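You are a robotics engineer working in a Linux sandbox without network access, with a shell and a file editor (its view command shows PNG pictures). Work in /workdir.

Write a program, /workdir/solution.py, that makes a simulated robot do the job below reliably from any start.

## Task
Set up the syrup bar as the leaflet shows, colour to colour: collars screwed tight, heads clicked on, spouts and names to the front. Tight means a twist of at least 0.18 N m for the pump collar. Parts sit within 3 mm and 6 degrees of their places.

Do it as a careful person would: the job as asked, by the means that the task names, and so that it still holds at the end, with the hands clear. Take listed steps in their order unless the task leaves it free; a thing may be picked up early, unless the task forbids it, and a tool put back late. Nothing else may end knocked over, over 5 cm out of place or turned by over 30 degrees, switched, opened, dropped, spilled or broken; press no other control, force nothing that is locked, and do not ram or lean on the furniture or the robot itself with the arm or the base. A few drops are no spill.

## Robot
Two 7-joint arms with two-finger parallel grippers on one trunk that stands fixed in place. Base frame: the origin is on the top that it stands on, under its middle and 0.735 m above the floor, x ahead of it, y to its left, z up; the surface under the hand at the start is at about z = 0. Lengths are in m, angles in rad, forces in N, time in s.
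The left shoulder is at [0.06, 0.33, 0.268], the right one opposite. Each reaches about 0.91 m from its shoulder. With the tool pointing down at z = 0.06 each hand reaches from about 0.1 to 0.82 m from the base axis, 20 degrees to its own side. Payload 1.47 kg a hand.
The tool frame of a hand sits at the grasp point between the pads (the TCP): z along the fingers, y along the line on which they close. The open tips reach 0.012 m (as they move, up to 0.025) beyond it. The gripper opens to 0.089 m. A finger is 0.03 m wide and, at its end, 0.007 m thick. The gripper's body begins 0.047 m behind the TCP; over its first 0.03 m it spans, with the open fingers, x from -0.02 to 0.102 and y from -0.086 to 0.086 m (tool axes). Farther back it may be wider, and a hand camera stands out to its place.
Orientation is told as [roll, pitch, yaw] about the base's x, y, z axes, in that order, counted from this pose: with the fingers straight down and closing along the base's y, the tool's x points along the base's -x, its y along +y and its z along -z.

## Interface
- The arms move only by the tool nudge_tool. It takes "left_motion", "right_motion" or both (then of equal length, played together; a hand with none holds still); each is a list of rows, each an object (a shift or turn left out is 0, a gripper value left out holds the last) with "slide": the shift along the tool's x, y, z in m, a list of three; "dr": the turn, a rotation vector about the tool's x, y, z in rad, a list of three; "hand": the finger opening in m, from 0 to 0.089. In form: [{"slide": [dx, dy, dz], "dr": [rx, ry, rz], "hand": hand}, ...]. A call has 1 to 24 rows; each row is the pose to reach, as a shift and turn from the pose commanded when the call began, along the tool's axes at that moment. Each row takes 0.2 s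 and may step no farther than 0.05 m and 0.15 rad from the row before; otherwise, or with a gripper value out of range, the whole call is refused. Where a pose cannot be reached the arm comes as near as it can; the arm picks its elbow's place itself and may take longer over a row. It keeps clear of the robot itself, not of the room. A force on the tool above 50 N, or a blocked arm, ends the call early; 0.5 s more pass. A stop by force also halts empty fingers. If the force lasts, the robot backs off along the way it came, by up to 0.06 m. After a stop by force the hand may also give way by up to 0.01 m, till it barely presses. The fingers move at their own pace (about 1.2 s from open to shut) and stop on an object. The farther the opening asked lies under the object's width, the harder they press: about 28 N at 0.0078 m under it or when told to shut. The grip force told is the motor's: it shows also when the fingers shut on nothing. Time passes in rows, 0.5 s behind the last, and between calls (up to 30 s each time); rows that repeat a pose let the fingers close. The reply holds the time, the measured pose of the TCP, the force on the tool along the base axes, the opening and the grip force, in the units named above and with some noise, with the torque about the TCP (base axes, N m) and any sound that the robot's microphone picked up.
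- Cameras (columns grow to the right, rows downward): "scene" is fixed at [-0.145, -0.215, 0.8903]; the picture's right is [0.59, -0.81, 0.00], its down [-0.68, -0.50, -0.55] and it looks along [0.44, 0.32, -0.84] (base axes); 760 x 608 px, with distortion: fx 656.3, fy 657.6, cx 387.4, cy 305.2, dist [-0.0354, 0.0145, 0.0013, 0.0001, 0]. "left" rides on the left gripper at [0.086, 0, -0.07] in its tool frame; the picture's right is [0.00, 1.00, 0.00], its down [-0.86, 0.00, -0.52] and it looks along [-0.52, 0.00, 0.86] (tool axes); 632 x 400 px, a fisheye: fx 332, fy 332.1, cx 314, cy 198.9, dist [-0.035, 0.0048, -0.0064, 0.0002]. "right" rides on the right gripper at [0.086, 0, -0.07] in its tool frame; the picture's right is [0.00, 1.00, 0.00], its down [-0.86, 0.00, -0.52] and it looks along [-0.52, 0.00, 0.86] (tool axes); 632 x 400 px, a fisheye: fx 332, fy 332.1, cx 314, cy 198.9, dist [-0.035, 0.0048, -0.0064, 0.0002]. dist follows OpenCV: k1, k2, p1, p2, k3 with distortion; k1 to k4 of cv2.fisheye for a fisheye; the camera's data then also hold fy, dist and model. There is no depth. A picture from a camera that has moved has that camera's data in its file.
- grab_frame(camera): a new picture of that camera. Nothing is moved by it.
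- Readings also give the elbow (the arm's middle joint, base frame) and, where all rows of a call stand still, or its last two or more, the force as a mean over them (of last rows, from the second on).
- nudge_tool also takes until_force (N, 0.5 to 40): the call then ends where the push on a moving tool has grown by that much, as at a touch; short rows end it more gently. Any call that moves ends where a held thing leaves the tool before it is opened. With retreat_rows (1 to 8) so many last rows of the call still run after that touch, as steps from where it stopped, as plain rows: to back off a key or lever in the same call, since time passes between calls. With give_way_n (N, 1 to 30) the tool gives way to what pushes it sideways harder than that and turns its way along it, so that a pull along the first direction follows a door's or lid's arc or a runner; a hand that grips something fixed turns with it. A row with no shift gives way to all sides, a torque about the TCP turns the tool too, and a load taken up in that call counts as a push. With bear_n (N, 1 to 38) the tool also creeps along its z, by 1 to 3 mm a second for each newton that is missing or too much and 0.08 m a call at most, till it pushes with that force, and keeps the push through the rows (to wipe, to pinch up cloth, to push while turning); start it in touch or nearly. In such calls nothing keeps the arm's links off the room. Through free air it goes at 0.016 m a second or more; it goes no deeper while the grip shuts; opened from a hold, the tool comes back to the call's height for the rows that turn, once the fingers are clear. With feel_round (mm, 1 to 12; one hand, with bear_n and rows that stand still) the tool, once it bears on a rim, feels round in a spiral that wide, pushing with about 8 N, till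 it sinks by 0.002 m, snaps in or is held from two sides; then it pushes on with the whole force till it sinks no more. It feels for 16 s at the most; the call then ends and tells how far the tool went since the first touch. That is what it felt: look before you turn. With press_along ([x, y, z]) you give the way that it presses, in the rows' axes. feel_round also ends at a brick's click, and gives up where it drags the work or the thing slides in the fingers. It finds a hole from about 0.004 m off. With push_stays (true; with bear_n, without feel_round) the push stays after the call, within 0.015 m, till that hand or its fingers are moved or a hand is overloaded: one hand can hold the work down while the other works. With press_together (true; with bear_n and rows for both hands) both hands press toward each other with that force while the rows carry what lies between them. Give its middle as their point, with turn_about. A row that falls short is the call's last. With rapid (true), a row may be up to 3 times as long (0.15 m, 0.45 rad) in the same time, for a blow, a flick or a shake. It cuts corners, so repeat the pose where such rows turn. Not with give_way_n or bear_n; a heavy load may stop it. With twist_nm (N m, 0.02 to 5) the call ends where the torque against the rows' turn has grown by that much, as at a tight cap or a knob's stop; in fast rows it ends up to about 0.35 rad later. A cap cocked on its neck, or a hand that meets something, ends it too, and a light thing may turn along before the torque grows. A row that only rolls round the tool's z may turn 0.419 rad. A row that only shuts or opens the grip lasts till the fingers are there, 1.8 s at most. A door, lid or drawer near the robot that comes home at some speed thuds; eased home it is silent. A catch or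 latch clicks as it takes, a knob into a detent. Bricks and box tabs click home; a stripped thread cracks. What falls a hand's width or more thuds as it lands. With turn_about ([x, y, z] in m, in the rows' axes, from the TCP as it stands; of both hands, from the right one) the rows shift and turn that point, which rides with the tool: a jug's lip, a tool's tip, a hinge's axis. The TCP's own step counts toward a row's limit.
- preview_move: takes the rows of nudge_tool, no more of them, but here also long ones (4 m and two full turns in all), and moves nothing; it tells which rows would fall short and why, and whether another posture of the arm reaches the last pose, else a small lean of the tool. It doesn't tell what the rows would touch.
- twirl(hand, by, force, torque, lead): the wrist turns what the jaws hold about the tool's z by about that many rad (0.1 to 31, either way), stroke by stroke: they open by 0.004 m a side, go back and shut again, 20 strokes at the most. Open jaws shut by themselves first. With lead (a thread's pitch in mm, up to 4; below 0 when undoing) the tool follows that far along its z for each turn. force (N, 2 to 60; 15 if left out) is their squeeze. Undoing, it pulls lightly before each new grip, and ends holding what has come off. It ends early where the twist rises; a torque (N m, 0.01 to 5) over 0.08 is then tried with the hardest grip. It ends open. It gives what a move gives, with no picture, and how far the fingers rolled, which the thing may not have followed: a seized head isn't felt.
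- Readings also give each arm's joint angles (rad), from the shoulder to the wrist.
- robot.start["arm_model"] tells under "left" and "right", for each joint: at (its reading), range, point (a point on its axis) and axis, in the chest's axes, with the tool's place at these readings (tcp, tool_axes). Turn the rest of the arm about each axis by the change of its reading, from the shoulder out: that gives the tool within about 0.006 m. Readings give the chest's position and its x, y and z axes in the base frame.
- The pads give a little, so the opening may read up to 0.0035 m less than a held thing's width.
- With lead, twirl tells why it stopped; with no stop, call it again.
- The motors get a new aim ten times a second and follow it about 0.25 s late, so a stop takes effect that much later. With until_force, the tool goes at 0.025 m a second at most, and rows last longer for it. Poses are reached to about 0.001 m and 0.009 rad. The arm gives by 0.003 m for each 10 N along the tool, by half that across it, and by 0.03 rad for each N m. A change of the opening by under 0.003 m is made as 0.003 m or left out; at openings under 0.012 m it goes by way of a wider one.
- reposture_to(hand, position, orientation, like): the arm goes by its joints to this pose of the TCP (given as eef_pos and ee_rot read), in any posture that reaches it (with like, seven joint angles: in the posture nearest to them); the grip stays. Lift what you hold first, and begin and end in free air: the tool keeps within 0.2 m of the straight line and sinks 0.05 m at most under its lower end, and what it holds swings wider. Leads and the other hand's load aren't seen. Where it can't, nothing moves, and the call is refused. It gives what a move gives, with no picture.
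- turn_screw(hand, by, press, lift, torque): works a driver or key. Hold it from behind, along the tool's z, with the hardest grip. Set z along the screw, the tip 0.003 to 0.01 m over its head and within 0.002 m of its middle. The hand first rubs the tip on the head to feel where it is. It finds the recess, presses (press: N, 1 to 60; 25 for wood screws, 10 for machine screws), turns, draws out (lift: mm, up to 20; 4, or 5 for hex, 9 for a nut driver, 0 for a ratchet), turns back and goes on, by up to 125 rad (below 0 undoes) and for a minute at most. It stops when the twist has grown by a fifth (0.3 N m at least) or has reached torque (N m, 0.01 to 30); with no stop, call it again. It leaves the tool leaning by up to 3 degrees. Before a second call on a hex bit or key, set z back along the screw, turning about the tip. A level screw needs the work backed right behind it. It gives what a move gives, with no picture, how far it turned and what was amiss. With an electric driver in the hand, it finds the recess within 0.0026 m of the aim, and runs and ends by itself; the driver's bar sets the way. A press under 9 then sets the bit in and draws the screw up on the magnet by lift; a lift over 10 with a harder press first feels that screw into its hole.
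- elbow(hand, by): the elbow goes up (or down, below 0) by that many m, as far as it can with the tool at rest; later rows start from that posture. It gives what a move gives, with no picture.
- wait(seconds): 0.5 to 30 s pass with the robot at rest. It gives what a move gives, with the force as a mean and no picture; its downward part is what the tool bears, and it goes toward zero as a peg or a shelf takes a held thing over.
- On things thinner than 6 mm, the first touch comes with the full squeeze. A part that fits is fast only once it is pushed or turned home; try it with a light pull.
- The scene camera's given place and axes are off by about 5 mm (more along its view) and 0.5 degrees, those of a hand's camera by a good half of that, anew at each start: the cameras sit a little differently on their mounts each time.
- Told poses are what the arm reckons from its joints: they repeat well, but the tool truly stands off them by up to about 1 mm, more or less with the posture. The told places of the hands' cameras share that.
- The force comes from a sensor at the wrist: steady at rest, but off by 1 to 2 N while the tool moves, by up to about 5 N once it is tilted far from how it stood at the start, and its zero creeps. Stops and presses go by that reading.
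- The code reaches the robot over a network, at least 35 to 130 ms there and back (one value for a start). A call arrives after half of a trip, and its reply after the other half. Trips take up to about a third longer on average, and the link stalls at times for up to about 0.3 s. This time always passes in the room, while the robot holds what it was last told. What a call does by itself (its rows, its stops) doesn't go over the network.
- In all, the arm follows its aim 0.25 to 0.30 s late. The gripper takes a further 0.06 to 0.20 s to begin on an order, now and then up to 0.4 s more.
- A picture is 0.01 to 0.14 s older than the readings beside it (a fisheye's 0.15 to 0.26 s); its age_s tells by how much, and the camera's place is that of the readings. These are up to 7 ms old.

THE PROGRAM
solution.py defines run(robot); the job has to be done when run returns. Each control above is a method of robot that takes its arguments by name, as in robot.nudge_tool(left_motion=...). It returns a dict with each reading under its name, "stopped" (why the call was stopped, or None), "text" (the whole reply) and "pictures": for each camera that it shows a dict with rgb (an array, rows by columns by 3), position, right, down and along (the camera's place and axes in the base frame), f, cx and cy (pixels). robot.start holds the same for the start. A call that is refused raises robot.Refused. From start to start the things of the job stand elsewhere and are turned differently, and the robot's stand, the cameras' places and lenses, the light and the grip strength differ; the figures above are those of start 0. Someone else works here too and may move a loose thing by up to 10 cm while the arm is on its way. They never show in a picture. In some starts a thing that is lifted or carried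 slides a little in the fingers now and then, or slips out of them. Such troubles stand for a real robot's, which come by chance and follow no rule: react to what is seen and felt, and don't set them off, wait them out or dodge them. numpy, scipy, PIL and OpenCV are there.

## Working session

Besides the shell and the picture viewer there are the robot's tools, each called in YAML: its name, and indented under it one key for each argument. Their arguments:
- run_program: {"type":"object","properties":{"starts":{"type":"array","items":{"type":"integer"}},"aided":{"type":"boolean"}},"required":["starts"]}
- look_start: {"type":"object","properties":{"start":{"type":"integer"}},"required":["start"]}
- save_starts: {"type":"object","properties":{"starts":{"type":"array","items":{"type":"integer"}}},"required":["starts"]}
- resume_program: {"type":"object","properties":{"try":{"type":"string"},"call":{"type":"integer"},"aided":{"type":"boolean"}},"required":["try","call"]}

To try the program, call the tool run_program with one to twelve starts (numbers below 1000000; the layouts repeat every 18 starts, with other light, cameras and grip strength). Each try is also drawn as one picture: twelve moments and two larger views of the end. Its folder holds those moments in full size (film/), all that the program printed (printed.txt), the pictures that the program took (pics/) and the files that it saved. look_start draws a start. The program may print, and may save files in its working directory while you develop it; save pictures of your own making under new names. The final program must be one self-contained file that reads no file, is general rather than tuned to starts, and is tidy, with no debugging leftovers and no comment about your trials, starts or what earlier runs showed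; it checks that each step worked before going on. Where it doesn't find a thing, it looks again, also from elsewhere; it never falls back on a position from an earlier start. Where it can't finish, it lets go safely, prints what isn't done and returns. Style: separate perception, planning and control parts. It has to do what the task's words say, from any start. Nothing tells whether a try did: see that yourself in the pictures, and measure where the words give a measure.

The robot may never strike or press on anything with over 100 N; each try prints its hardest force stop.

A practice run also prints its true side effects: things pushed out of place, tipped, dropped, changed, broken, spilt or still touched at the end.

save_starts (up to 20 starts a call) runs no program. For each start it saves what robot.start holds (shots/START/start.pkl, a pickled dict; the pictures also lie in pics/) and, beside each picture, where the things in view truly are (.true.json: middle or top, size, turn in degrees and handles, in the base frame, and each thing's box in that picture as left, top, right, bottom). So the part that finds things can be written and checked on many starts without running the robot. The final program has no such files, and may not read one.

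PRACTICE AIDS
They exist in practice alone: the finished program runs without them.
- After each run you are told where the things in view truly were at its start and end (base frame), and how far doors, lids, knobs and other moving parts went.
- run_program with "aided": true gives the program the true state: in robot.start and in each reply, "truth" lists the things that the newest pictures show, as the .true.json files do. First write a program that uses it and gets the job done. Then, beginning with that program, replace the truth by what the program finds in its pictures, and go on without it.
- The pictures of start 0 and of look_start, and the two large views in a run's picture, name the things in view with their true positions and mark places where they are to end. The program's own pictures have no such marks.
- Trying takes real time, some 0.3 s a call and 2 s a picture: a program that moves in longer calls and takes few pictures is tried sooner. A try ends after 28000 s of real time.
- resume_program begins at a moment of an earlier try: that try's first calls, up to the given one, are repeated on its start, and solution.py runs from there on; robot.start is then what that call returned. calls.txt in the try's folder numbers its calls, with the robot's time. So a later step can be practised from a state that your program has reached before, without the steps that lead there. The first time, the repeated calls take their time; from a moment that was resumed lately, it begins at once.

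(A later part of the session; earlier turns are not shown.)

View /workdir/v/a.png

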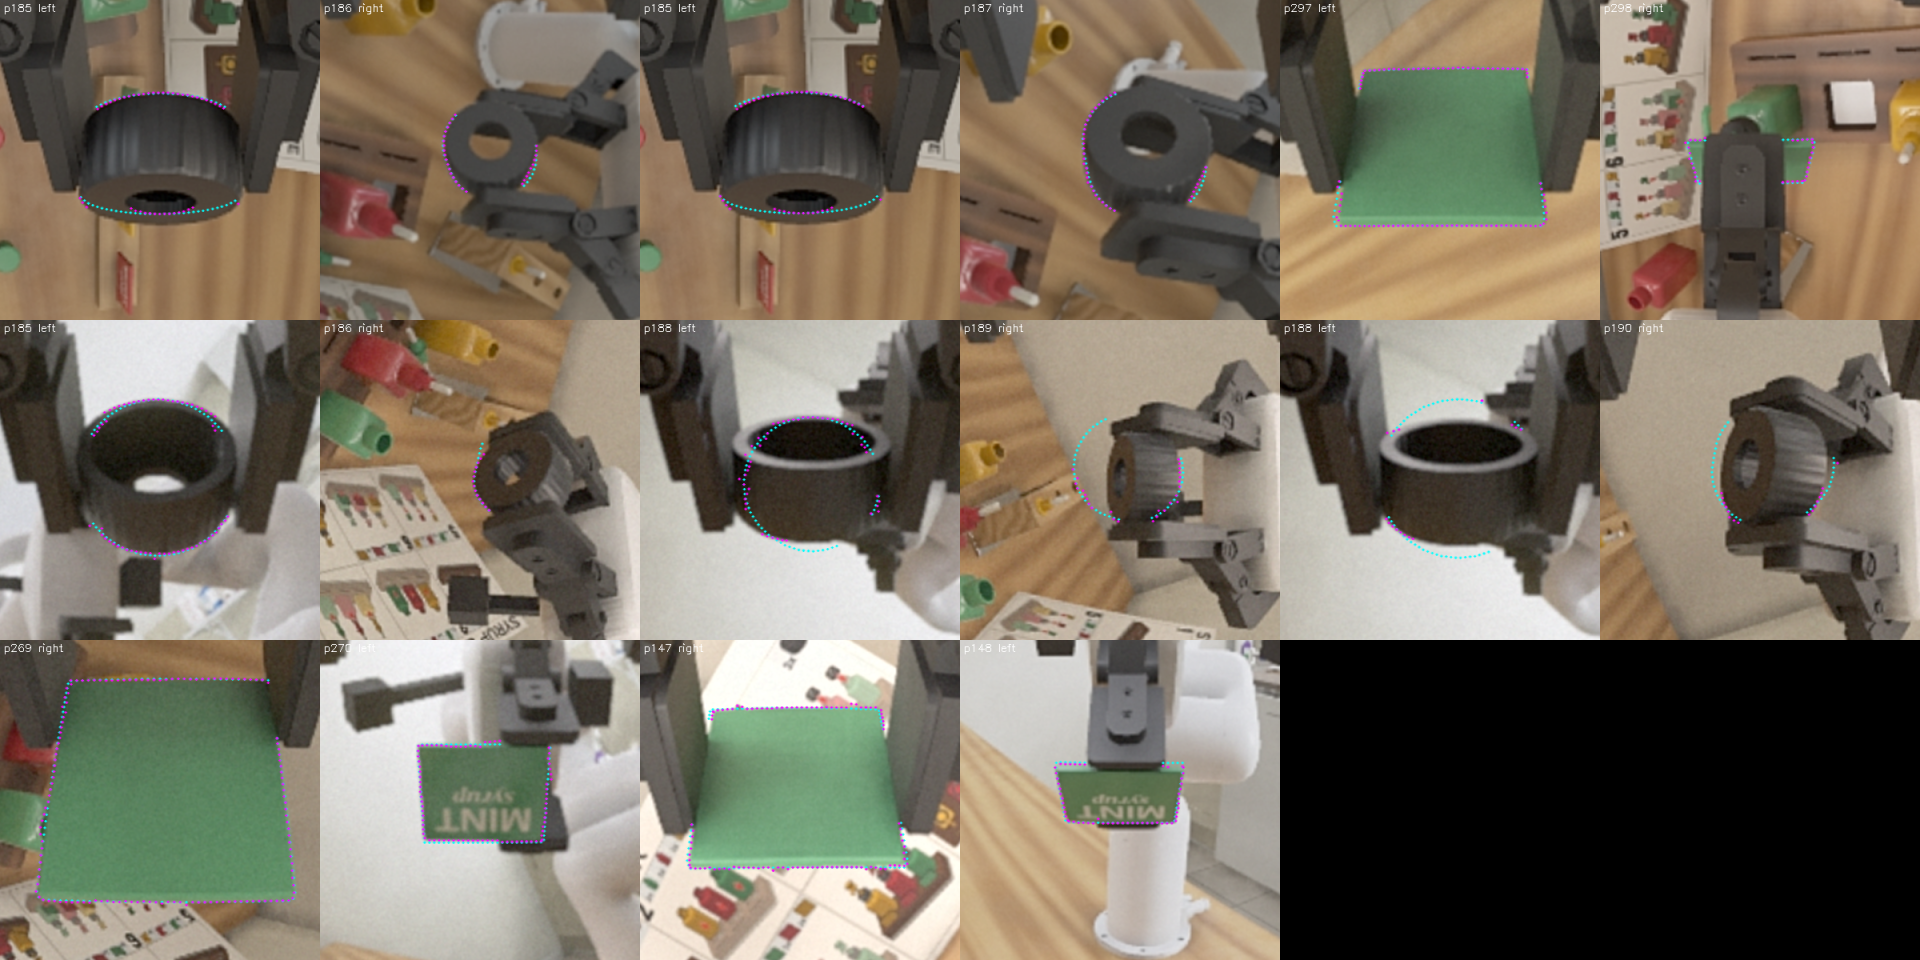

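```bash
cd /workdir && ls && wc -l src/* && cat src/a_geometry.py src/b_shapes.py src/c_arm.py
```

```text
base.py
build.py
cal.py
cam.py
cases.pkl
dbg.py
dev.py
dv.py
e1.py
e10.py
e11.py
e12.py
e13.py
e14.py
e15.py
e16.py
e17.py
e18.py
e19.py
e2.py
e20.py
e21.py
e3.py
e4.py
e5.py
e6.py
e7.py
e8.py
e9.py
ed.py
exp1.py
exp2.py
fl.py
ih.py
ih.sh
ih2.py
k0.py
kin.py
lg
mall.sh
mkroom.py
mock.py
mockx_fall.py
mockx_jitter.py
mockx_tele.py
mont.py
ov.py
pics
room.pkl
rs.py
runs
sh0.py
sh1.py
shots
solution.py
spheres.py
src
src_018
src_019
src_023
st1.py
start0
sv.py
t1.py
t10.py
t11.py
t2.py
t3.py
t4.py
t5.py
t6.py
t7.py
t8.py
t9.py
tries.py
truth.py
uc.py
v
x.py
x2.py
   163 src/a_geometry.py
   114 src/b_shapes.py
   135 src/c_arm.py
   362 src/d_vision.py
   250 src/e_scene.py
   394 src/f_planning.py
   114 src/fa_rescue.py
   135 src/g_control.py
   378 src/h_hands.py
   190 src/i_job.py
  2235 total
"""Sets up the syrup bar: bottles, pumps, collars, heads and name cards go into the caddy."""
import contextlib
import functools
import itertools
from typing import NamedTuple

import cv2
import numpy as np
from scipy.spatial.distance import cdist
from scipy.spatial.transform import Rotation

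# ======================================================================================
# Geometry: poses are 4 x 4 matrices, things are sets of rounded prisms
# ======================================================================================

UP = np.array([0.0, 0.0, 1.0])
TOOL_DOWN = np.diag([-1.0, 1.0, -1.0])


def pose_of(position=(0, 0, 0), turn=(0, 0, 0)):
    """A pose from a position and either a rotation vector or a rotation matrix."""
    pose = np.eye(4)
    pose[:3, :3] = turn if np.ndim(turn) == 2 else cv2.Rodrigues(np.array(turn, float))[0]
    pose[:3, 3] = position
    return pose


def flat_pose(x, y, yaw, z=0.0):
    return pose_of((x, y, z), (0, 0, yaw))


def shifted(pose, shift):
    return pose_of(shift) @ pose


def raised(pose, height):
    return shifted(pose, height * UP)


def inverse(pose):
    return pose_of(-pose[:3, 3] @ pose[:3, :3], pose[:3, :3].T)


def carry(pose, points):
    return np.asarray(points, float) @ pose[:3, :3].T + pose[:3, 3]


def turn_of(pose):
    return Rotation.from_matrix(pose[..., :3, :3]).as_rotvec()


def yaw_of(pose):
    return np.arctan2(pose[1, 0], pose[0, 0])


def tilt_of(pose):
    return np.arccos(np.clip(pose[2, 2], -1, 1))


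def wrap(angle, period=2 * np.pi):
    return (angle + period / 2) % period - period / 2


def length(vectors):
    return np.linalg.norm(vectors, axis=-1)


def unit(vectors):
    return vectors / (length(vectors)[..., None] + 1e-12)


def apart(a, b):
    return length(a[:3, 3] - b[:3, 3])


def level_axes(tool):
    """Axes with z up, y along the tool's closing line and x towards its camera."""
    across = unit(-tool[:3, 1] * [1, 1, 0])
    return np.column_stack([np.cross(across, UP), across, UP])


def turn_about(point, turn):
    return pose_of(point, turn) @ pose_of(np.negative(point))


class Solid:
    """A prism with rounded corners along the z of its frame. Painted ones are looked for."""

    least_points = 8        # round its outline in a picture

    def __init__(self, paint, size, frame, corner=0.0, bevel=(0.0, 0.0)):
        self.paint, self.frame, self.corner = paint, frame, corner
        self.half = np.array(size) / 2
        arcs = np.linspace(0, np.pi / 2, 8 if corner else 1)
        angles = np.concatenate([arcs + k * np.pi / 2 for k in range(4)])
        signs = np.repeat([[1, 1], [-1, 1], [-1, -1], [1, -1]], len(arcs), axis=0)
        ring = (signs * (self.half[:2] - corner)
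                + corner * np.column_stack([np.cos(angles), np.sin(angles)]))
        layers = [np.column_stack([ring * (1 - edge * (1 - np.cos(a)) / self.half[:2]),
                                   np.full(len(ring), end * (self.half[2] - edge * (1 - np.sin(a))))])
                  for end, edge in zip((-1, 1), bevel)
                  for a in np.linspace(0, np.pi / 2, 4 if edge else 1)]
        self.corners = carry(frame, np.vstack(layers))


def block(paint, width, depth, bottom, top, at=(0, 0), **rounding):
    return Solid(paint, (width, depth, top - bottom), pose_of((*at, (bottom + top) / 2)), **rounding)


def disc(paint, diameter, bottom, top, at=(0, 0), **rounding):
    return block(paint, diameter, diameter, bottom, top, at, corner=diameter / 2, **rounding)


def rod(paint, diameter, start, end, **rounding):
    start, end = np.array(start, float), np.array(end, float)
    turn = Rotation.align_vectors([unit(end - start)], [UP])[0].as_matrix()
    return Solid(paint, (diameter, diameter, length(end - start)), pose_of((start + end) / 2, turn),
                 corner=diameter / 2, **rounding)


class Obstacles:
    """Many solids in the base frame, packed for distance and line-of-sight queries."""

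    SIDES = np.array([[np.cos(a), np.sin(a), 0] for a in np.arange(8) * np.pi / 8] + [UP])

    def __init__(self, placed):
        """placed: pairs of a solid and the pose of its thing."""
        frames = np.array([pose @ solid.frame for solid, pose in placed]).reshape(-1, 4, 4)
        self.solids = [solid for solid, _ in placed]
        self.middle, self.axes = frames[:, :3, 3], frames[:, :3, :3]
        self.half = np.array([solid.half for solid in self.solids]).reshape(-1, 3)
        self.corner = np.array([solid.corner for solid in self.solids])

    def distance(self, points):
        """Signed distance from each of the points to the nearest solid."""
        flat = points.reshape(-1, 3)
        nearest = np.full(len(flat), 1.0)
        for middle, axes, half, corner in zip(self.middle, self.axes, self.half, self.corner):
            offset = flat - middle
            near = np.flatnonzero(np.einsum('ij,ij->i', offset, offset) < (length(half) + 0.11) ** 2)
            over = np.abs(offset[near] @ axes) - half + [corner, corner, 0]
            side = length(np.maximum(over[:, :2], 0)) + np.minimum(over[:, :2].max(1), 0) - corner
            both = np.column_stack([side, over[:, 2]])
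            gap = length(np.maximum(both, 0)) + np.minimum(both.max(1), 0)
            nearest[near] = np.minimum(nearest[near], gap)
        return nearest.reshape(points.shape[:-1])

    def entries(self, eye, points):
        """For each line of sight and solid: where it enters (1 is at the point), or inf."""
        rays = points - eye
        entry = np.full((len(points), len(self.solids)), np.inf)
        offset = self.middle - eye
        along = unit(rays) @ offset.T
        ray, k = np.nonzero(length(offset) ** 2 - np.maximum(along, 0) ** 2 < length(self.half) ** 2)
        rounded = self.corner[k, None] * (np.abs(self.SIDES[:, :2]).sum(1) - length(self.SIDES[:, :2]))
        reach = self.half[k] @ np.abs(self.SIDES).T - rounded
        start = np.einsum('ni,nij->nj', -offset[k], self.axes[k]) @ self.SIDES.T
        pace = np.einsum('ni,nij->nj', rays[ray], self.axes[k]) @ self.SIDES.T + 1e-12
        near, far = (-reach - start) / pace, (reach - start) / pace
        first, last = np.minimum(near, far).max(1), np.maximum(near, far).min(1)
        hit = (first < last) & (last > 0)
        entry[ray[hit], k[hit]] = first[hit]
        return entry


# ======================================================================================
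# The things of the job. Each frame has z up and the thing's front towards -y.
# ======================================================================================

COLOURS = ('yellow', 'red', 'green')
PLACES = (-0.08, 0.0, 0.08)          # along the caddy, left to right as seen from its front
POCKET, POCKET_Y, POCKET_FLOOR = 0.052, 0.0175, 0.014
SLOT_Y, SLOT_FLOOR = -0.0385, 0.024
CADDY_TOP, HEAD_TOP = 0.04, 0.0238
SEAT_HEIGHTS = {'bottle': POCKET_FLOOR, 'pump': 0.136, 'collar': 0.123, 'head': 0.167, 'card': SLOT_FLOOR}
KINDS = tuple(SEAT_HEIGHTS)          # in the leaflet's order
BENEATH = {'bottle': (), 'pump': ('bottle',), 'collar': ('pump', 'bottle'), 'head': ('pump', 'collar', 'bottle'),
           'card': ()}
PITCH = {'pump': 0.062, 'card': 0.08}     # in the rack and in the holder
RACK_TOP = 0.12
HOLDER_FLOOR, HOLDER_TOP = 0.005, 0.015
LEAFLET_SIZE, LEAFLET_LEAN = (0.42, 0.302), 0.525


def shape_of(kind, paint):
    """The solids of a kind of thing. Parts have their origin where they bear on their seat."""
    if kind == 'bottle':
        return [block(paint, 0.0494, 0.0494, 0, 0.1, corner=0.0055, bevel=(0.002, 0.0095)),
                disc(paint, 0.028, 0.099, 0.122)]
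    if kind == 'pump':
        return [disc(paint, 0.0258, 0, 0.003), disc(paint, 0.0145, 0.003, 0.0185, bevel=(0, 0.002)),
                disc('white', 0.008, 0.018, 0.0436), disc(paint, 0.0164, -0.029, 0, bevel=(0.001, 0)),
                disc('white', 0.0055, -0.108, -0.029)]
    if kind == 'held pump':     # the stem is in the fingers' shadow, and the tube's end tells how it hangs
        flange, neck, stem, body, tube = shape_of('pump', paint)
        end = disc('white', 0.0055, -0.1081, -0.105)
        stem.paint, end.least_points = 'any', 30
        return [flange, neck, stem, body, tube, end]
    if kind == 'collar':
        return [disc('black', 0.037, 0, 0.018, bevel=(0.001, 0.001))]
    if kind == 'head':
        return [disc(paint, 0.021, 0, 0.021), disc(paint, 0.026, 0.02, HEAD_TOP, bevel=(0.001, 0.002)),
                rod(paint, 0.0066, (0, -0.009, 0.018), (0, -0.04, 0.017)),
                rod(paint, 0.0064, (0, -0.0388, 0.0175), (0, -0.0417, 0.01))]
    if kind == 'card':
        return [block(paint, 0.0518, 0.003, 0, 0.046)]
    if kind == 'caddy':
        def wall(left, right, front, back, corner=0.0):
            return block('walnut', right - left, back - front, POCKET_FLOOR, CADDY_TOP,
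                         ((left + right) / 2, (front + back) / 2), corner=corner, bevel=(0, 0.001))
        front, back = POCKET_Y - POCKET / 2, POCKET_Y + POCKET / 2
        return [*[block('white', POCKET + 0.004, POCKET + 0.004, 0.013, POCKET_FLOOR, (x, POCKET_Y)) for x in PLACES],
                block(None, 0.256, 0.114, 0, 0.008, corner=0.011),
                block('walnut', 0.256, 0.114, 0.008, POCKET_FLOOR - 0.0002, corner=0.011),
                wall(-0.118, 0.118, -0.057, front), wall(-0.118, 0.118, back, 0.057),
                wall(-0.128, -0.08 - POCKET / 2, -0.057, 0.057, 0.011),
                wall(0.08 + POCKET / 2, 0.128, -0.057, 0.057, 0.011),
                wall(POCKET / 2 - 0.08, -POCKET / 2, -0.02, 0.05), wall(POCKET / 2, 0.08 - POCKET / 2, -0.02, 0.05),
                *[block('shade', 0.055, 0.006, CADDY_TOP, CADDY_TOP + 0.0002, (x, SLOT_Y)) for x in PLACES]]
    if kind == 'fingertips':
        return [block('shade', width, thick, back, tip, (0, sign * y)) for sign in (-1, 1)
                for width, thick, y, back, tip in ((0.0276, 0.002, 0.0453, -0.012, 0.0096), (0.029, 0.006, 0.0493, -0.004, 0.0107))]
    if kind == 'rack':
        return [block(None, 0.176, 0.044, 0.112, RACK_TOP - 0.0002), block(None, 0.176, 0.068, 0, 0.004),
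                *[block(None, 0.008, 0.044, 0, 0.112, (x, 0)) for x in (-0.084, 0.084)]]
    if kind == 'holder':
        return [block(None, 0.232, 0.038, 0, HOLDER_TOP)]
    if kind == 'leaflet':
        width, height = LEAFLET_SIZE
        sheet = pose_of(turn=(-LEAFLET_LEAN, 0, 0)) @ pose_of((0, 0.002, height / 2))
        return [Solid('white', (width, 0.004, height), sheet), block(None, width, 0.2, 0, 0.02, (0, 0.12))]
    if kind == 'wall':
        return [block(None, 4.0, 1.0, 0, 2.0, (0, 0.5))]
    return []


class Mark(NamedTuple):
    """A patch with a pattern, which tells apart poses that have the same outline."""
    points: list
    normal: tuple
    flips: list


MARKS = {
    'card': Mark([(x, -0.0015, z) for x in np.linspace(-0.02, 0.02, 21) for z in np.linspace(0.031, 0.04, 4)],
                 (0, -1, 0), [turn_about(0.023 * UP, np.pi * axis) for axis in np.eye(3)]),     # the name
    'collar': Mark([(r * np.cos(a), r * np.sin(a), 0) for a in np.arange(24) * np.pi / 12 for r in (0.0115, 0.016)],
                   (0, 0, -1), [turn_about(0.009 * UP, (np.pi, 0, 0))]),                        # the wide mouth
}


class Thing:
    """Something in the room and where it is believed to be."""

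    def __init__(self, kind, colour=None, pose=None, held=False):
        self.kind, self.colour, self.pose = kind, colour, pose
        self.solids = shape_of('held pump' if held and kind == 'pump' else kind, colour)
        self.corners = np.array([corner for solid in self.solids for corner in solid.corners])

    def __str__(self):
        return f'{self.colour} {self.kind}' if self.colour else self.kind

    def placed(self):
        return [] if self.pose is None else [(solid, self.pose) for solid in self.solids]


def names(things):
    return ', '.join(map(str, things))


def obstacles_of(things):
    return Obstacles([placed for thing in things for placed in thing.placed()])


def seat_of(kind, colour, caddy):
    """Where a part of this kind and colour belongs, for a pose of the caddy."""
    return caddy @ pose_of((PLACES[COLOURS.index(colour)], SLOT_Y if kind == 'card' else POCKET_Y, SEAT_HEIGHTS[kind]))


# ======================================================================================
# The robot's body: kinematics, and balls that cover it
# ======================================================================================

SIDES = ('left', 'right')
MIRROR = {'left': -1, 'right': 1}
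SHOULDER = {'left': np.array([0.06, 0.33, 0.268]), 'right': np.array([0.06, -0.33, 0.268])}
LINK_STEPS = np.array([[0, 0, 0], [0, 0, 0], [0, 0, 0.293], [0.0525, 0, 0], [-0.0775, 0, 0.3425],
                       [0, 0, 0], [-0.076, 0, 0.097], [0, 0, 0.1498]])
JOINT_RANGE = np.array([[-3.054, -2.02, -3.054, -0.05, -3.054, -1.658, -3.054],
                        [3.054, 2.06, 3.054, 3.159, 3.054, 3.107, 3.054]])
JOINT_SPARE = np.array([[0.2, 0.05, 0.2, 0.65, 0.2, 0.1, 0.2], [0.2, 0.05, 0.2, 0.03, 0.2, 0.1, 0.2]])
TOOL = 8
WIDE_OPEN = 0.089
CAMERA_AXIS = np.array([-0.52, 0, 0.86])     # in the tool's frame

# link, x, y, z, radius
LINK_BALLS = np.array([
    (0, 0, 0, -.245, .06), (0, 0, 0, -.19, .055), (0, 0, 0, -.14, .052),
    (1, 0, 0, -.09, .05), (1, 0, 0, -.04, .05), (1, 0, 0, 0, .052), (1, 0, .035, 0, .052),
    (2, 0, .08, 0, .056), (2, 0, .08, .06, .048), (2, 0, .06, .115, .052), (2, 0, 0, .125, .052),
    (2, 0, 0, .17, .05),
    (3, 0, 0, -.07, .05), (3, .005, 0, -.02, .05), (3, .0525, .005, 0, .05), (3, .0525, -.04, 0, .048),
    (4, 0, -.085, 0, .052), (4, -.03, -.085, .045, .045), (4, -.06, -.075, .085, .048),
    (4, -.0775, 0, .1, .05), (4, -.0775, -.03, .09, .05), (4, -.0775, 0, .16, .048),
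    (5, 0, 0, -.14, .046), (5, 0, -.04, -.11, .03), (5, 0, -.075, -.075, .028), (5, 0, -.075, 0, .04),
    (5, 0, -.075, -.04, .03),
    (6, 0, -.025, 0, .042), (6, 0, .015, 0, .046), (6, -.076, 0, -.015, .046), (6, -.076, 0, .035, .044),
    (6, -.076, 0, .075, .042),
    (8, 0, 0, -.066, .023), (8, 0, 0, -.098, .031), (8, 0, .048, -.165, .012), (8, .055, 0, -.108, .012),
    *[(8, x, sign * y, z, radius) for sign in (-1, 1)
      for x, y, z, radius in ((0, .03, -.066, .023), (0, .022, -.098, .031), (0, .008, -.135, .04),
                              (-.043, .01, -.091, .016), (-.043, .01, -.108, .016), (.091, .006, -.083, .021))]])
MAST_BALLS = np.array([(0, 0, .025, .052), (.04, 0, .075, .035), (-.05, 0, .075, .035), (-.125, .01, .8, .075)]
                      + [(-.16 * t, 0, .09 + .63 * t, .028) for t in np.linspace(0, 1, 16)])
FEET = np.array([(0, 0, 0, 0.06)] + [(*SHOULDER[side][:2], 0, 0.07) for side in SIDES])


def joint_turn(axis, angles):
    """Rotation matrices about y (axis 1) or z (axis 2)."""
    a, b = (2, 0) if axis == 1 else (0, 1)
    turn = np.zeros(np.shape(angles) + (3, 3))
    turn[..., axis, axis] = 1
    turn[..., a, a] = turn[..., b, b] = np.cos(angles)
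    turn[..., b, a] = np.sin(angles)
    turn[..., a, b] = -turn[..., b, a]
    return turn


def link_frames(side, joints):
    """Origins and axes of the base, the seven links and the tool, for any array of postures."""
    joints = np.asarray(joints, float)
    origins = [np.broadcast_to(SHOULDER[side], joints.shape[:-1] + (3,))]
    axes = [np.broadcast_to(np.eye(3), joints.shape[:-1] + (3, 3))]
    for i in range(7):
        origins.append(origins[-1] + axes[-1] @ LINK_STEPS[i])
        axes.append(axes[-1] @ (joint_turn(1, joints[..., i]) if i % 2
                                else joint_turn(2, MIRROR[side] * joints[..., i])))
    origins.append(origins[-1] + axes[-1] @ LINK_STEPS[7])
    axes.append(axes[-1] * [-1, -1, 1])
    return np.stack(origins, -2), np.stack(axes, -3)


def tool_at(side, joints):
    origins, axes = link_frames(side, joints)
    return pose_of(origins[TOOL], axes[TOOL])


def postures_for(side, tools):
    """Joint angles for tool poses, with the elbow up and in the arm's plane, and which of them are valid."""
    tools = np.asarray(tools)
    wrist = tools[:, :3, 3] - (LINK_STEPS[6, 2] + LINK_STEPS[7, 2]) * tools[:, :3, 2] - SHOULDER[side]
    heading, out, high = np.arctan2(wrist[:, 1], wrist[:, 0]), length(wrist[:, :2]) + LINK_STEPS[6, 0], wrist[:, 2]
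    upper, fore = LINK_STEPS[2] + LINK_STEPS[3], LINK_STEPS[4]
    span = np.hypot(out, high)

    def lean(link, other, sign):
        cosine = (link @ link + span ** 2 - other @ other) / (2 * length(link) * span)
        return np.arctan2(out, high) + sign * np.arccos(np.clip(cosine, -1, 0.999)) - np.arctan2(link[0], link[2])

    shoulder, elbow, zero = lean(upper, fore, -1), lean(fore, upper, 1), 0 * span
    roll = heading - np.arctan2(tools[:, 0, 1], -tools[:, 1, 1])
    joints = np.column_stack([MIRROR[side] * heading, shoulder, zero, elbow - shoulder, zero, np.pi - elbow,
                              MIRROR[side] * roll])
    for _ in range(12):
        origins, axes = link_frames(side, joints)
        miss = np.hstack([tools[:, :3, 3] - origins[:, TOOL],
                          turn_of(tools[:, :3, :3] @ axes[:, TOOL].transpose(0, 2, 1))])
        hinges = np.stack([axes[:, i + 1, :, 1] if i % 2 else MIRROR[side] * axes[:, i + 1, :, 2] * (i != 2)
                           for i in range(7)], 1)
        effect = np.dstack([np.cross(hinges, origins[:, TOOL:] - origins[:, 1:TOOL]), hinges])
        step = (effect @ np.linalg.solve(effect.transpose(0, 2, 1) @ effect + 1e-5 * np.eye(6), miss[..., None]))[..., 0]
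        joints += step / np.maximum(1, np.abs(step).max(1, keepdims=True) / 0.4)
    joints[:, 6] = wrap(joints[:, 6])
    return joints, in_range(joints) & (length(miss) < 1e-3)


def in_range(joints):
    return np.all((joints > JOINT_RANGE[0] + JOINT_SPARE[0]) & (joints < JOINT_RANGE[1] - JOINT_SPARE[1]), axis=1)


def fingertip(gap):
    """How far the fingers reach beyond the tool's origin."""
    return np.interp(gap, [0, 0.037, 0.052, 0.07, WIDE_OPEN], [0.025, 0.0245, 0.0225, 0.0185, 0.012])


def finger_solids(gap):
    """The fingers and their knuckles in the tool's frame."""
    tip = fingertip(gap)
    return [block('finger', width, thick, tip - back, tip - front, (0, sign * (gap / 2 + inset + thick / 2)))
            for sign in (-1, 1)
            for width, inset, thick, back, front in ((0.03, 0, 0.008, 0.045, 0), (0.02, 0.002, 0.013, 0.06, 0.022),
                                                     (0.024, 0.002, 0.032, 0.09, 0.052))]


def arm_balls(side, joints, extra=()):
    """Middles and radii of the balls that cover an arm, and of extra ones that ride on its tool."""
    balls = np.vstack([LINK_BALLS, *[(TOOL, *ball) for ball in extra]])
    balls[balls[:, 0] < TOOL, 2] *= MIRROR[side]
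    origins, axes = link_frames(side, joints)
    links = balls[:, 0].astype(int)
    return origins[..., links, :] + (axes[..., links, :, :] @ balls[:, 1:4, None])[..., 0], balls[:, 4]


def body_solids(postures, gaps, camera):
    """The robot as solids with their poses, as far as it can hide things from a camera."""
    placed = [(disc(None, 2 * r, -r, r), pose_of(at)) for *at, r in MAST_BALLS]
    for side in SIDES:
        middles, radii = arm_balls(side, postures[side])
        placed += [(disc(None, 2 * r, -r, r), pose_of(at)) for at, r, link in zip(middles, radii, LINK_BALLS[:, 0])
                   if side != camera or link < 6]
        placed += [(solid, tool_at(side, postures[side])) for solid in finger_solids(gaps[side])]
    return placed
```

```bash
cd /workdir && cat src/d_vision.py
```

```text
# ======================================================================================
# Perception: pictures, outlines of models in them, fits and searches
# ======================================================================================

def ramp(values, low, high):
    return np.clip((values - low) / (high - low), 0, 1)


# How much a pixel looks like a paint, from its logarithmic red/green, green/blue and brightness
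# relative to the wood of the table.
PAINTS = {
    'red': lambda rg, gb, light: ramp(rg - 0.25 * np.maximum(gb, 0), 0.12, 0.28),
    'green': lambda rg, gb, light: ramp(np.minimum(0.75 * gb, 0) - rg, 0.14, 0.32),
    'yellow': lambda rg, gb, light: np.interp(gb - 1.5 * np.maximum(np.abs(rg) - 0.17, 0), (-0.2, 0.1, 0.3), (-0.6, 0, 1)),
    'black': lambda rg, gb, light: np.maximum(
        ramp(-gb, 0.14, 0.28) * ramp(-light, -0.2, 0.15) * ramp(-rg, -0.05, 0.08),
        ramp(-light, 0.65, 1.15) * ramp(-np.abs(rg + 0.08), -0.3, -0.2)),
    'white': lambda rg, gb, light: ramp(-gb, 0.1, 0.22) * ramp(light, -0.6, -0.3) * ramp(-np.abs(rg + 0.2), -0.3, -0.2),
    'wood': lambda rg, gb, light: ramp(-np.hypot(1.5 * rg, gb), -0.25, -0.12),
    'walnut': lambda rg, gb, light: 2.5 * np.clip(0.5 * rg - light, -0.5, 1.2),
    'shade': lambda rg, gb, light: -2.5 * light,
    'any': lambda rg, gb, light: 0 * light,
}
CELL = 0.004
TABLE_GRID = np.stack(np.meshgrid(np.arange(240) * CELL - 0.1, np.arange(384) * CELL - 0.56, indexing='ij'), -1)
MOUNT_SLACK = (0.004, 0.004, 0.004, 0.01, 0.01, 0.01)
EDGES_PER_VIEW = 25      # more edge points of one thing in one view than this tell nothing new
PLAIN = 0.3              # the brightness of a face without a mark varies by less
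SHOWN_ABOVE = {'card': HOLDER_TOP + 0.001, 'pump': RACK_TOP - 0.001}      # where they stand upright


class View:
    """A picture, its camera, and the parts of the robot that may hide things in it."""

    def __init__(self, picture, mount, robot_solids, fingertips=None):
        self.told = pose_of(picture['position'],
                            Rotation.from_matrix(np.column_stack(
                                [picture['right'], picture['down'], picture['along']])).as_matrix())
        self.mount, self.robot_solids, self.fingertips = mount, robot_solids, fingertips
        self.fisheye = picture.get('model') == 'fisheye'
        self.focal = np.array([picture['f'], picture.get('fy', picture['f'])])
        self.centre = np.array([picture['cx'], picture['cy']])
        self.dist = np.array(picture.get('dist', np.zeros(5)), float)
        self.rgb = cv2.GaussianBlur(np.asarray(picture['rgb'], np.float32), (0, 0), 0.7)
        self.size = np.array(self.rgb.shape[1::-1])
        logs = np.log(self.rgb + 8)
        tones = np.dstack([logs[..., 0] - logs[..., 1], logs[..., 1] - logs[..., 2], logs[..., 1]])
        self.tones = tones - self.wood_tone(tones[::3, ::3].reshape(-1, 3))
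        self.maps = {}

    @staticmethod
    def wood_tone(tones):
        wood = np.array([0.26, 0.37, 4.75], np.float32)
        for width in (0.16, 0.12, 0.1):
            near = tones[(length(tones[:, :2] - wood[:2]) < width) & (tones[:, 2] > 4.0)]
            if len(near) > 300:
                wood = np.median(near, axis=0)
        return wood

    @property
    def pose(self):
        return self.told @ self.mount

    def paint(self, name):
        if name not in self.maps:
            self.maps[name] = PAINTS[name](*np.moveaxis(self.tones, 2, 0)).astype(np.float32)
        return self.maps[name]

    def project(self, points):
        """Pixels of points; those behind or far beside the camera land well outside the picture."""
        pose, k = self.pose, self.dist
        local = (points - pose[:3, 3]) @ pose[:3, :3]
        radius = length(local[..., :2])[..., None] + 1e-12
        angle = np.arctan2(radius, local[..., 2:])
        if self.fisheye:
            t = angle ** 2
            flat = local[..., :2] / radius * angle * (1 + t * (k[0] + t * (k[1] + t * (k[2] + t * k[3]))))
        else:
            flat = local[..., :2] / radius * np.tan(np.minimum(angle, 1.0))
            t = (flat ** 2).sum(-1, keepdims=True)
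            flat = (flat * (1 + t * (k[0] + t * (k[1] + t * k[4])) + 2 * (flat @ k[[3, 2]])[..., None])
                    + t * k[[3, 2]])
        return self.centre + self.focal * np.where(angle < 1.05, flat, 3.0)

    def on_level(self, pixels, height):
        """Where the lines of sight of pixels meet a level plane."""
        undistort = cv2.fisheye.undistortPoints if self.fisheye else cv2.undistortPoints
        flat = undistort(((pixels - self.centre) / self.focal).reshape(-1, 1, 2), np.eye(3), self.dist)[:, 0]
        rays = np.column_stack([flat, np.ones(len(flat))]) @ self.pose[:3, :3].T
        return self.pose[:3, 3] + rays * (height - self.pose[2, 3]) / np.minimum(rays[:, 2:], -1e-3)

    def shows(self, pixels):
        return np.all((pixels > 3) & (pixels < self.size - 4), axis=-1)

    def sample(self, image, pixels):
        """Values of an image at a two-dimensional array of pixels."""
        return cv2.remap(image, pixels.astype(np.float32), None, cv2.INTER_LINEAR, borderMode=cv2.BORDER_REPLICATE)


class Outline:
    """The points of a thing's silhouette that should show as edges in a view."""

    def __init__(self, thing, pose, view, scenery, spacing=3.0):
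        eye, above = view.pose[:3, 3], SHOWN_ABOVE.get(thing.kind, -1) if tilt_of(pose) < 0.5 else -1
        traces = {k: self.trace(carry(pose, solid.corners), eye, spacing / view.focal[0], solid.least_points)
                  for k, solid in enumerate(thing.solids) if solid.paint}
        points, outward = (np.vstack(part) for part in zip(*traces.values()))
        source = np.concatenate([[k] * len(trace[0]) for k, trace in traces.items()])
        paints = np.array([str(solid.paint) for solid in thing.solids])[source]
        outward *= length(points - eye)[:, None] / view.focal[0]
        own = Obstacles([(solid, pose) for solid in thing.solids])
        free = self.unhidden(own, eye, points + 1.5 * outward, paints, source) & (points[:, 2] > above)
        self.whole = max(free.sum(), 1)
        free &= view.shows(view.project(points))
        for step in (0.0, 3.0, -3.0):
            free[free] = self.unhidden(scenery, eye, (points + step * outward)[free], paints[free])
        self.view, self.points, self.paints = view, points[free], paints[free]
        self.close = ramp(-length(self.points - eye), -0.25, -0.19)      # from near by, an edge of any colour tells
        self.pixels = view.project(self.points)
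        self.slopes = np.stack([view.project(self.points + 1e-4 * axis) - self.pixels
                                for axis in np.eye(3)], -1) / 1e-4
        tangents = np.einsum('nij,nj->ni', self.slopes, np.cross(self.points - eye, outward[free]))
        self.normals = unit(tangents[:, ::-1] * [1, -1])

    @staticmethod
    def trace(corners, eye, spacing, least):
        """Points round a convex body as seen from the eye, and the way out from it at each."""
        ahead = unit(corners.mean(0) - eye)
        across = unit(np.cross(ahead, [0.1, 0.9, 0.4]))
        local = (corners - eye) @ np.column_stack([across, np.cross(ahead, across), ahead])
        flat = local[:, :2] / np.maximum(local[:, 2:], 0.01)
        ring = corners[cv2.convexHull(flat.astype(np.float32), returnPoints=False)[:, 0]]
        ring = np.vstack([ring, ring[:1]])
        rays = unit(ring - eye)
        run = np.concatenate([[0], np.cumsum(length(np.diff(rays, axis=0)))])
        count = int(np.clip(run[-1] / spacing, least, 150))
        marks = (np.arange(count) + 0.5) * run[-1] / count
        side = np.searchsorted(run, marks) - 1
        points = np.column_stack([np.interp(marks, run, ring[:, i]) for i in range(3)])
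        return points, unit(np.cross(rays[side + 1], rays[side]))

    @staticmethod
    def unhidden(obstacles, eye, points, paints, source=None):
        """Nothing stands before the points, and what lies behind them has another paint."""
        if not obstacles.solids:
            return np.ones(len(points), bool)
        entry = obstacles.entries(eye, points)
        if source is not None:
            entry[np.arange(len(points)), source] = np.inf
        first = entry.min(1)
        behind = np.array([str(solid.paint) for solid in obstacles.solids])[entry.argmin(1)]
        alike = (behind == paints) | (behind == 'finger') & (paints == 'black')
        return np.isinf(first) | ((1 - first) * length(points - eye) < 0.004) & ~alike

    def contrast(self, pixels, width=2.0):
        """How much more each point's paint shows inside than outside; pixels is (points, tries, 2)."""
        result = np.zeros(pixels.shape[:2])
        for name in set(self.paints):
            mine, image = self.paints == name, self.view.paint(name)
            step = width * self.normals[mine, None]
            result[mine] = self.view.sample(image, pixels[mine] - step) - self.view.sample(image, pixels[mine] + step)
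        return np.clip(result, -0.5, 1)

    def edges(self, reach):
        """How far out from each point its edge lies in the picture (pixels), and how clearly."""
        steps = np.arange(-reach - 1, reach + 1.25, 0.5)
        line = self.pixels[:, None] + steps[:, None] * self.normals[:, None]
        tangents = self.normals[:, None, ::-1] * [1, -1]
        colours = sum(self.view.sample(self.view.rgb, line + k * tangents) for k in (-1, 0, 1)) / 3
        change = length(colours[:, 2:] - colours[:, :-2])
        peaks = (change[:, 1:-1] >= change[:, :-2]) & (change[:, 1:-1] > change[:, 2:])
        clear = (ramp(change[:, 1:-1] / (length(colours[:, 2:-2]) + 30), 0.01, 0.07)
                 * np.maximum(self.contrast(line[:, 2:-2]), 0.4 * self.close[:, None] * (reach <= 3)) * peaks)
        best = (clear * change[:, 1:-1] ** 0.5 * np.exp(-0.5 * (steps[2:-2] / reach) ** 2)).argmax(1)
        rows = np.arange(len(best))
        before, top, after = (change[rows, best + k] for k in range(3))
        between = (after - before) / np.maximum(2 * (2 * top - before - after), 1e-6)
        return steps[best + 2] + 0.5 * np.clip(between, -0.5, 0.5), clear[rows, best]

    def effect(self, frame):
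        """Pixels that the points move outward for shifts along and turns about the axes of a frame."""
        pull = np.einsum('ni,nij->nj', self.normals, self.slopes)
        return np.hstack([pull @ frame[:3, :3], np.cross(self.points - frame[:3, 3], pull) @ frame[:3, :3]])


def scenery_for(thing, view, things):
    if thing is not None and thing is view.fingertips:
        return Obstacles([])
    return Obstacles(view.robot_solids + [placed for other in things if other is not thing for placed in other.placed()])


def adjust(movable, views, things, slack, mounts=(), reaches=(6, 4, 3, 2, 2), pivot=None):
    """Moves things, and camera mounts, until the outlines lie on the edges in the views.

    slack: how far a thing may be off along and about its own origin's base axes (six numbers).
    With a pivot, the things move as one body, along and about the axes of that pose.
    """
    bodies = [[thing] for thing in movable] if pivot is None else [movable]
    spread = np.array(list(slack) * len(bodies) + list(MOUNT_SLACK) * len(mounts)) + 1e-9
    moved = np.zeros(len(spread))
    sights = [(k, thing, view) for k, body in enumerate(bodies) for thing in body for view in views]
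    sights += [(None, view.fingertips, view) for view in views if mounts and view.fingertips]
    for reach in reaches:
        frames = [pose_of(body[0].pose[:3, 3]) if pivot is None else pivot for body in bodies]
        rows, misses, weights = [], [], []
        for k, thing, view in sights:
            outline = Outline(thing, thing.pose, view, scenery_for(thing, view, things))
            if len(outline.points) < 8:
                continue
            row = np.zeros((len(outline.points), len(spread)))
            if k is not None:
                row[:, 6 * k:6 * k + 6] = outline.effect(frames[k])
            for m, mount in enumerate(mounts, len(bodies)):
                if view.mount is mount:
                    row[:, 6 * m:6 * m + 6] = -outline.effect(view.pose)
            miss, clear = outline.edges(reach)
            rows.append(row * spread)
            misses.append(miss)
            weights.append(clear * min(1.0, EDGES_PER_VIEW / len(miss)))
        if not rows:
            return
        rows, misses, weights = np.vstack(rows), np.concatenate(misses), np.concatenate(weights)
        step = np.zeros(len(spread))
        for scale in np.geomspace(reach, reach / 4, 5):
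            weighted = rows.T * weights / (1 + ((misses - rows @ step) / scale) ** 2) ** 2
            step = np.linalg.solve(weighted @ rows + np.eye(len(step)), weighted @ misses - moved)
        moved += step
        changes = [pose_of(*np.split(part, 2)) for part in (step * spread).reshape(-1, 6)]
        for body, frame, change in zip(bodies, frames, changes):
            for thing in body:
                thing.pose = frame @ change @ inverse(frame) @ thing.pose
        for mount, change in zip(mounts, changes[len(bodies):]):
            mount[:] = mount @ change


def support(thing, views, things):
    """The share of a thing's outline that shows as it should, and how many whole outlines were in view."""
    shown = seen = 0.0
    for view in views:
        outline = Outline(thing, thing.pose, view, scenery_for(thing, view, things))
        if len(outline.points):
            shown += outline.edges(2)[1].sum() / outline.whole
            seen += len(outline.points) / outline.whole
    return shown / max(seen, 1e-6), seen


def pattern(thing, pose, views, things):
    """How much the brightness varies over a thing's mark if it has this pose; PLAIN if no view shows the mark."""
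    mark, spreads = MARKS[thing.kind], []
    points = carry(pose, mark.points)
    for view in views:
        eye, pixels = view.pose[:3, 3], view.project(points)
        seen = view.shows(pixels) & np.all(scenery_for(thing, view, things).entries(eye, points) > 0.98, axis=1)
        if seen.mean() > 0.6 and unit(eye - points.mean(0)) @ pose[:3, :3] @ mark.normal > 0.3:
            light = view.sample(view.tones[..., 2], pixels[None, seen])
            spreads.append(np.ptp(np.percentile(light, (12, 88))))
    return np.median(spreads or [PLAIN])


def top_view(views, things, paint, height):
    """The paint on a level over the table, averaged over the views, and how many views see each cell.

    Cells that known things hide, or behind which they show that paint, are not seen.
    """
    points = np.dstack([TABLE_GRID, np.full(TABLE_GRID.shape[:2], height)])
    sparse = points[1::3, 1::3]
    total, count = np.zeros((2, *points.shape[:2]), np.float32)
    for view in views:
        pixels, scenery = view.project(points), scenery_for(None, view, things)
        limits = [np.inf if solid.paint == paint else 0.99 for solid in scenery.solids]
        clear = view.shows(pixels[1::3, 1::3])
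        clear[clear] = np.all(scenery.entries(view.pose[:3, 3], sparse[clear]) >= limits, axis=1)
        seen = view.shows(pixels) & clear.repeat(3, 0).repeat(3, 1)
        total += seen * np.clip(view.sample(view.paint(paint), pixels), 0, 1)
        count += seen
    return total / np.maximum(count, 1), count


def footprint_filter(solids, rest):
    """A filter for top views: positive under the solids in this rest, negative on a rim round them."""
    shapes = [carry(rest, solid.corners)[:, 1::-1] for solid in solids]
    half = int(np.abs(np.vstack(shapes)).max() / CELL) + 7
    under = np.zeros((2 * half + 1, 2 * half + 1), np.uint8)
    for corners in shapes:
        cv2.fillConvexPoly(under, cv2.convexHull(np.round(corners / CELL + half).astype(np.int32)), 1)
    rim = cv2.dilate(under, np.ones((11, 11))) - cv2.dilate(under, np.ones((3, 3)))
    return under / under.sum() - rim / rim.sum()


def guesses(thing, views, things, rests, allowed, most=5):
    """Yields poses for each spot at which the top view shows the thing's first paint in about its shape."""
    solids = [solid for solid in thing.solids if solid.paint == thing.solids[0].paint]
    paint, count = top_view(views, things, solids[0].paint, carry(rests[0], solids[0].corners)[:, 2].mean())
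    paint *= count / (count + 1)
    scores = np.array([cv2.filter2D(paint, -1, footprint_filter(solids, rest)) for rest in rests]) * allowed
    least = max(0.04, 0.3 * scores.max())
    for _ in range(most):
        _, i, j = np.unravel_index(scores.argmax(), scores.shape)
        here = scores[:, max(i - 2, 0):i + 3, max(j - 2, 0):j + 3].max((1, 2))
        if here.max() < least:
            return
        yield [shifted(rests[k], (*TABLE_GRID[i, j], 0)) for k in np.argsort(-here)[:8] if here[k] > 0.6 * here.max()]
        scores[:, length(TABLE_GRID - TABLE_GRID[i, j]) < 0.045] = 0


def blobs(thing, views, things, heights, allowed, most=4):
    """Yields the points at which the views agree on a thing's first paint that no known thing accounts for."""
    spread, scores = length(thing.solids[0].half) / 2 / CELL, []
    for height in heights:
        paint, count = top_view(views, things, thing.solids[0].paint, height)
        near, wide = (cv2.GaussianBlur(paint ** 2 * count / (count + 1), (0, 0), k * spread) for k in (1, 4))
        scores.append(near - wide)
    scores = np.array(scores) * allowed
    for _ in range(most):
        level, i, j = np.unravel_index(scores.argmax(), scores.shape)
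        thing.score = scores.max()  #D
        if scores.max() < 0.04:
            return
        yield np.array([*TABLE_GRID[i, j], heights[level]])
        scores[:, length(TABLE_GRID - TABLE_GRID[i, j]) < 0.07] = 0


def best_match(thing, views, things, poses, span=0.02, axes=np.eye(3)[:2]):
    """The pose, near one of those given, whose outline has the best contrast in the views; and its score."""
    steps = np.linspace(-span, span, 17)
    shifts = np.stack(np.meshgrid(steps, steps, indexing='ij'), -1).reshape(-1, 2) @ axes
    sceneries = [scenery_for(thing, view, things) for view in views]
    best = 0.0, None
    for pose in poses:
        total, seen = np.zeros((17, 17)), 0.0
        for view, scenery in zip(views, sceneries):
            if not view.shows(view.project(carry(pose, thing.solids[0].corners))).any():
                continue
            scale = view.focal[0] / apart(view.pose, pose)
            outline = Outline(thing, pose, view, scenery, max(3.0, span * scale / 4))
            if len(outline.points):
                pixels = outline.pixels[:, None] + (outline.slopes @ shifts.T).transpose(0, 2, 1)
                score = outline.contrast(pixels, max(2.0, span * scale / 8)).sum(0).reshape(17, 17) / outline.whole
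                total += 0.8 * cv2.dilate(score, np.ones((3, 3))) + 0.2 * score
                seen += len(outline.points) / outline.whole
        total *= 1 - 0.1 * length(shifts).reshape(17, 17) / span
        if total.max() / (seen + 0.3) > best[0]:
            best = total.max() / (seen + 0.3), shifted(pose, shifts[total.argmax()])
    return best


def find_wall(views, things, facing):
    """The pose of the wall that ends the table in about this direction, or None."""
    wood, count = top_view(views, things, 'wood', 0.0)
    known = cv2.erode((count > 0).astype(np.uint8), np.ones((5, 5))) > 0
    slope = np.dstack(np.gradient(cv2.GaussianBlur(wood, (0, 0), 1)))[known]
    best = 0.15 / CELL, None
    for angle in facing + np.radians(np.arange(-15, 15.5, 0.5)):
        normal = np.array([np.cos(angle), np.sin(angle)])
        cells = np.maximum(TABLE_GRID[known] @ normal / CELL, 0).round().astype(int)
        drop = np.convolve(np.bincount(cells, -slope @ normal), np.ones(5), 'same')
        drop[:int(0.5 / CELL)] = 0
        if drop.max() > best[0]:
            best = drop.max(), flat_pose(*(normal * drop.argmax() * CELL), angle - np.pi / 2)
    return best[1]
```

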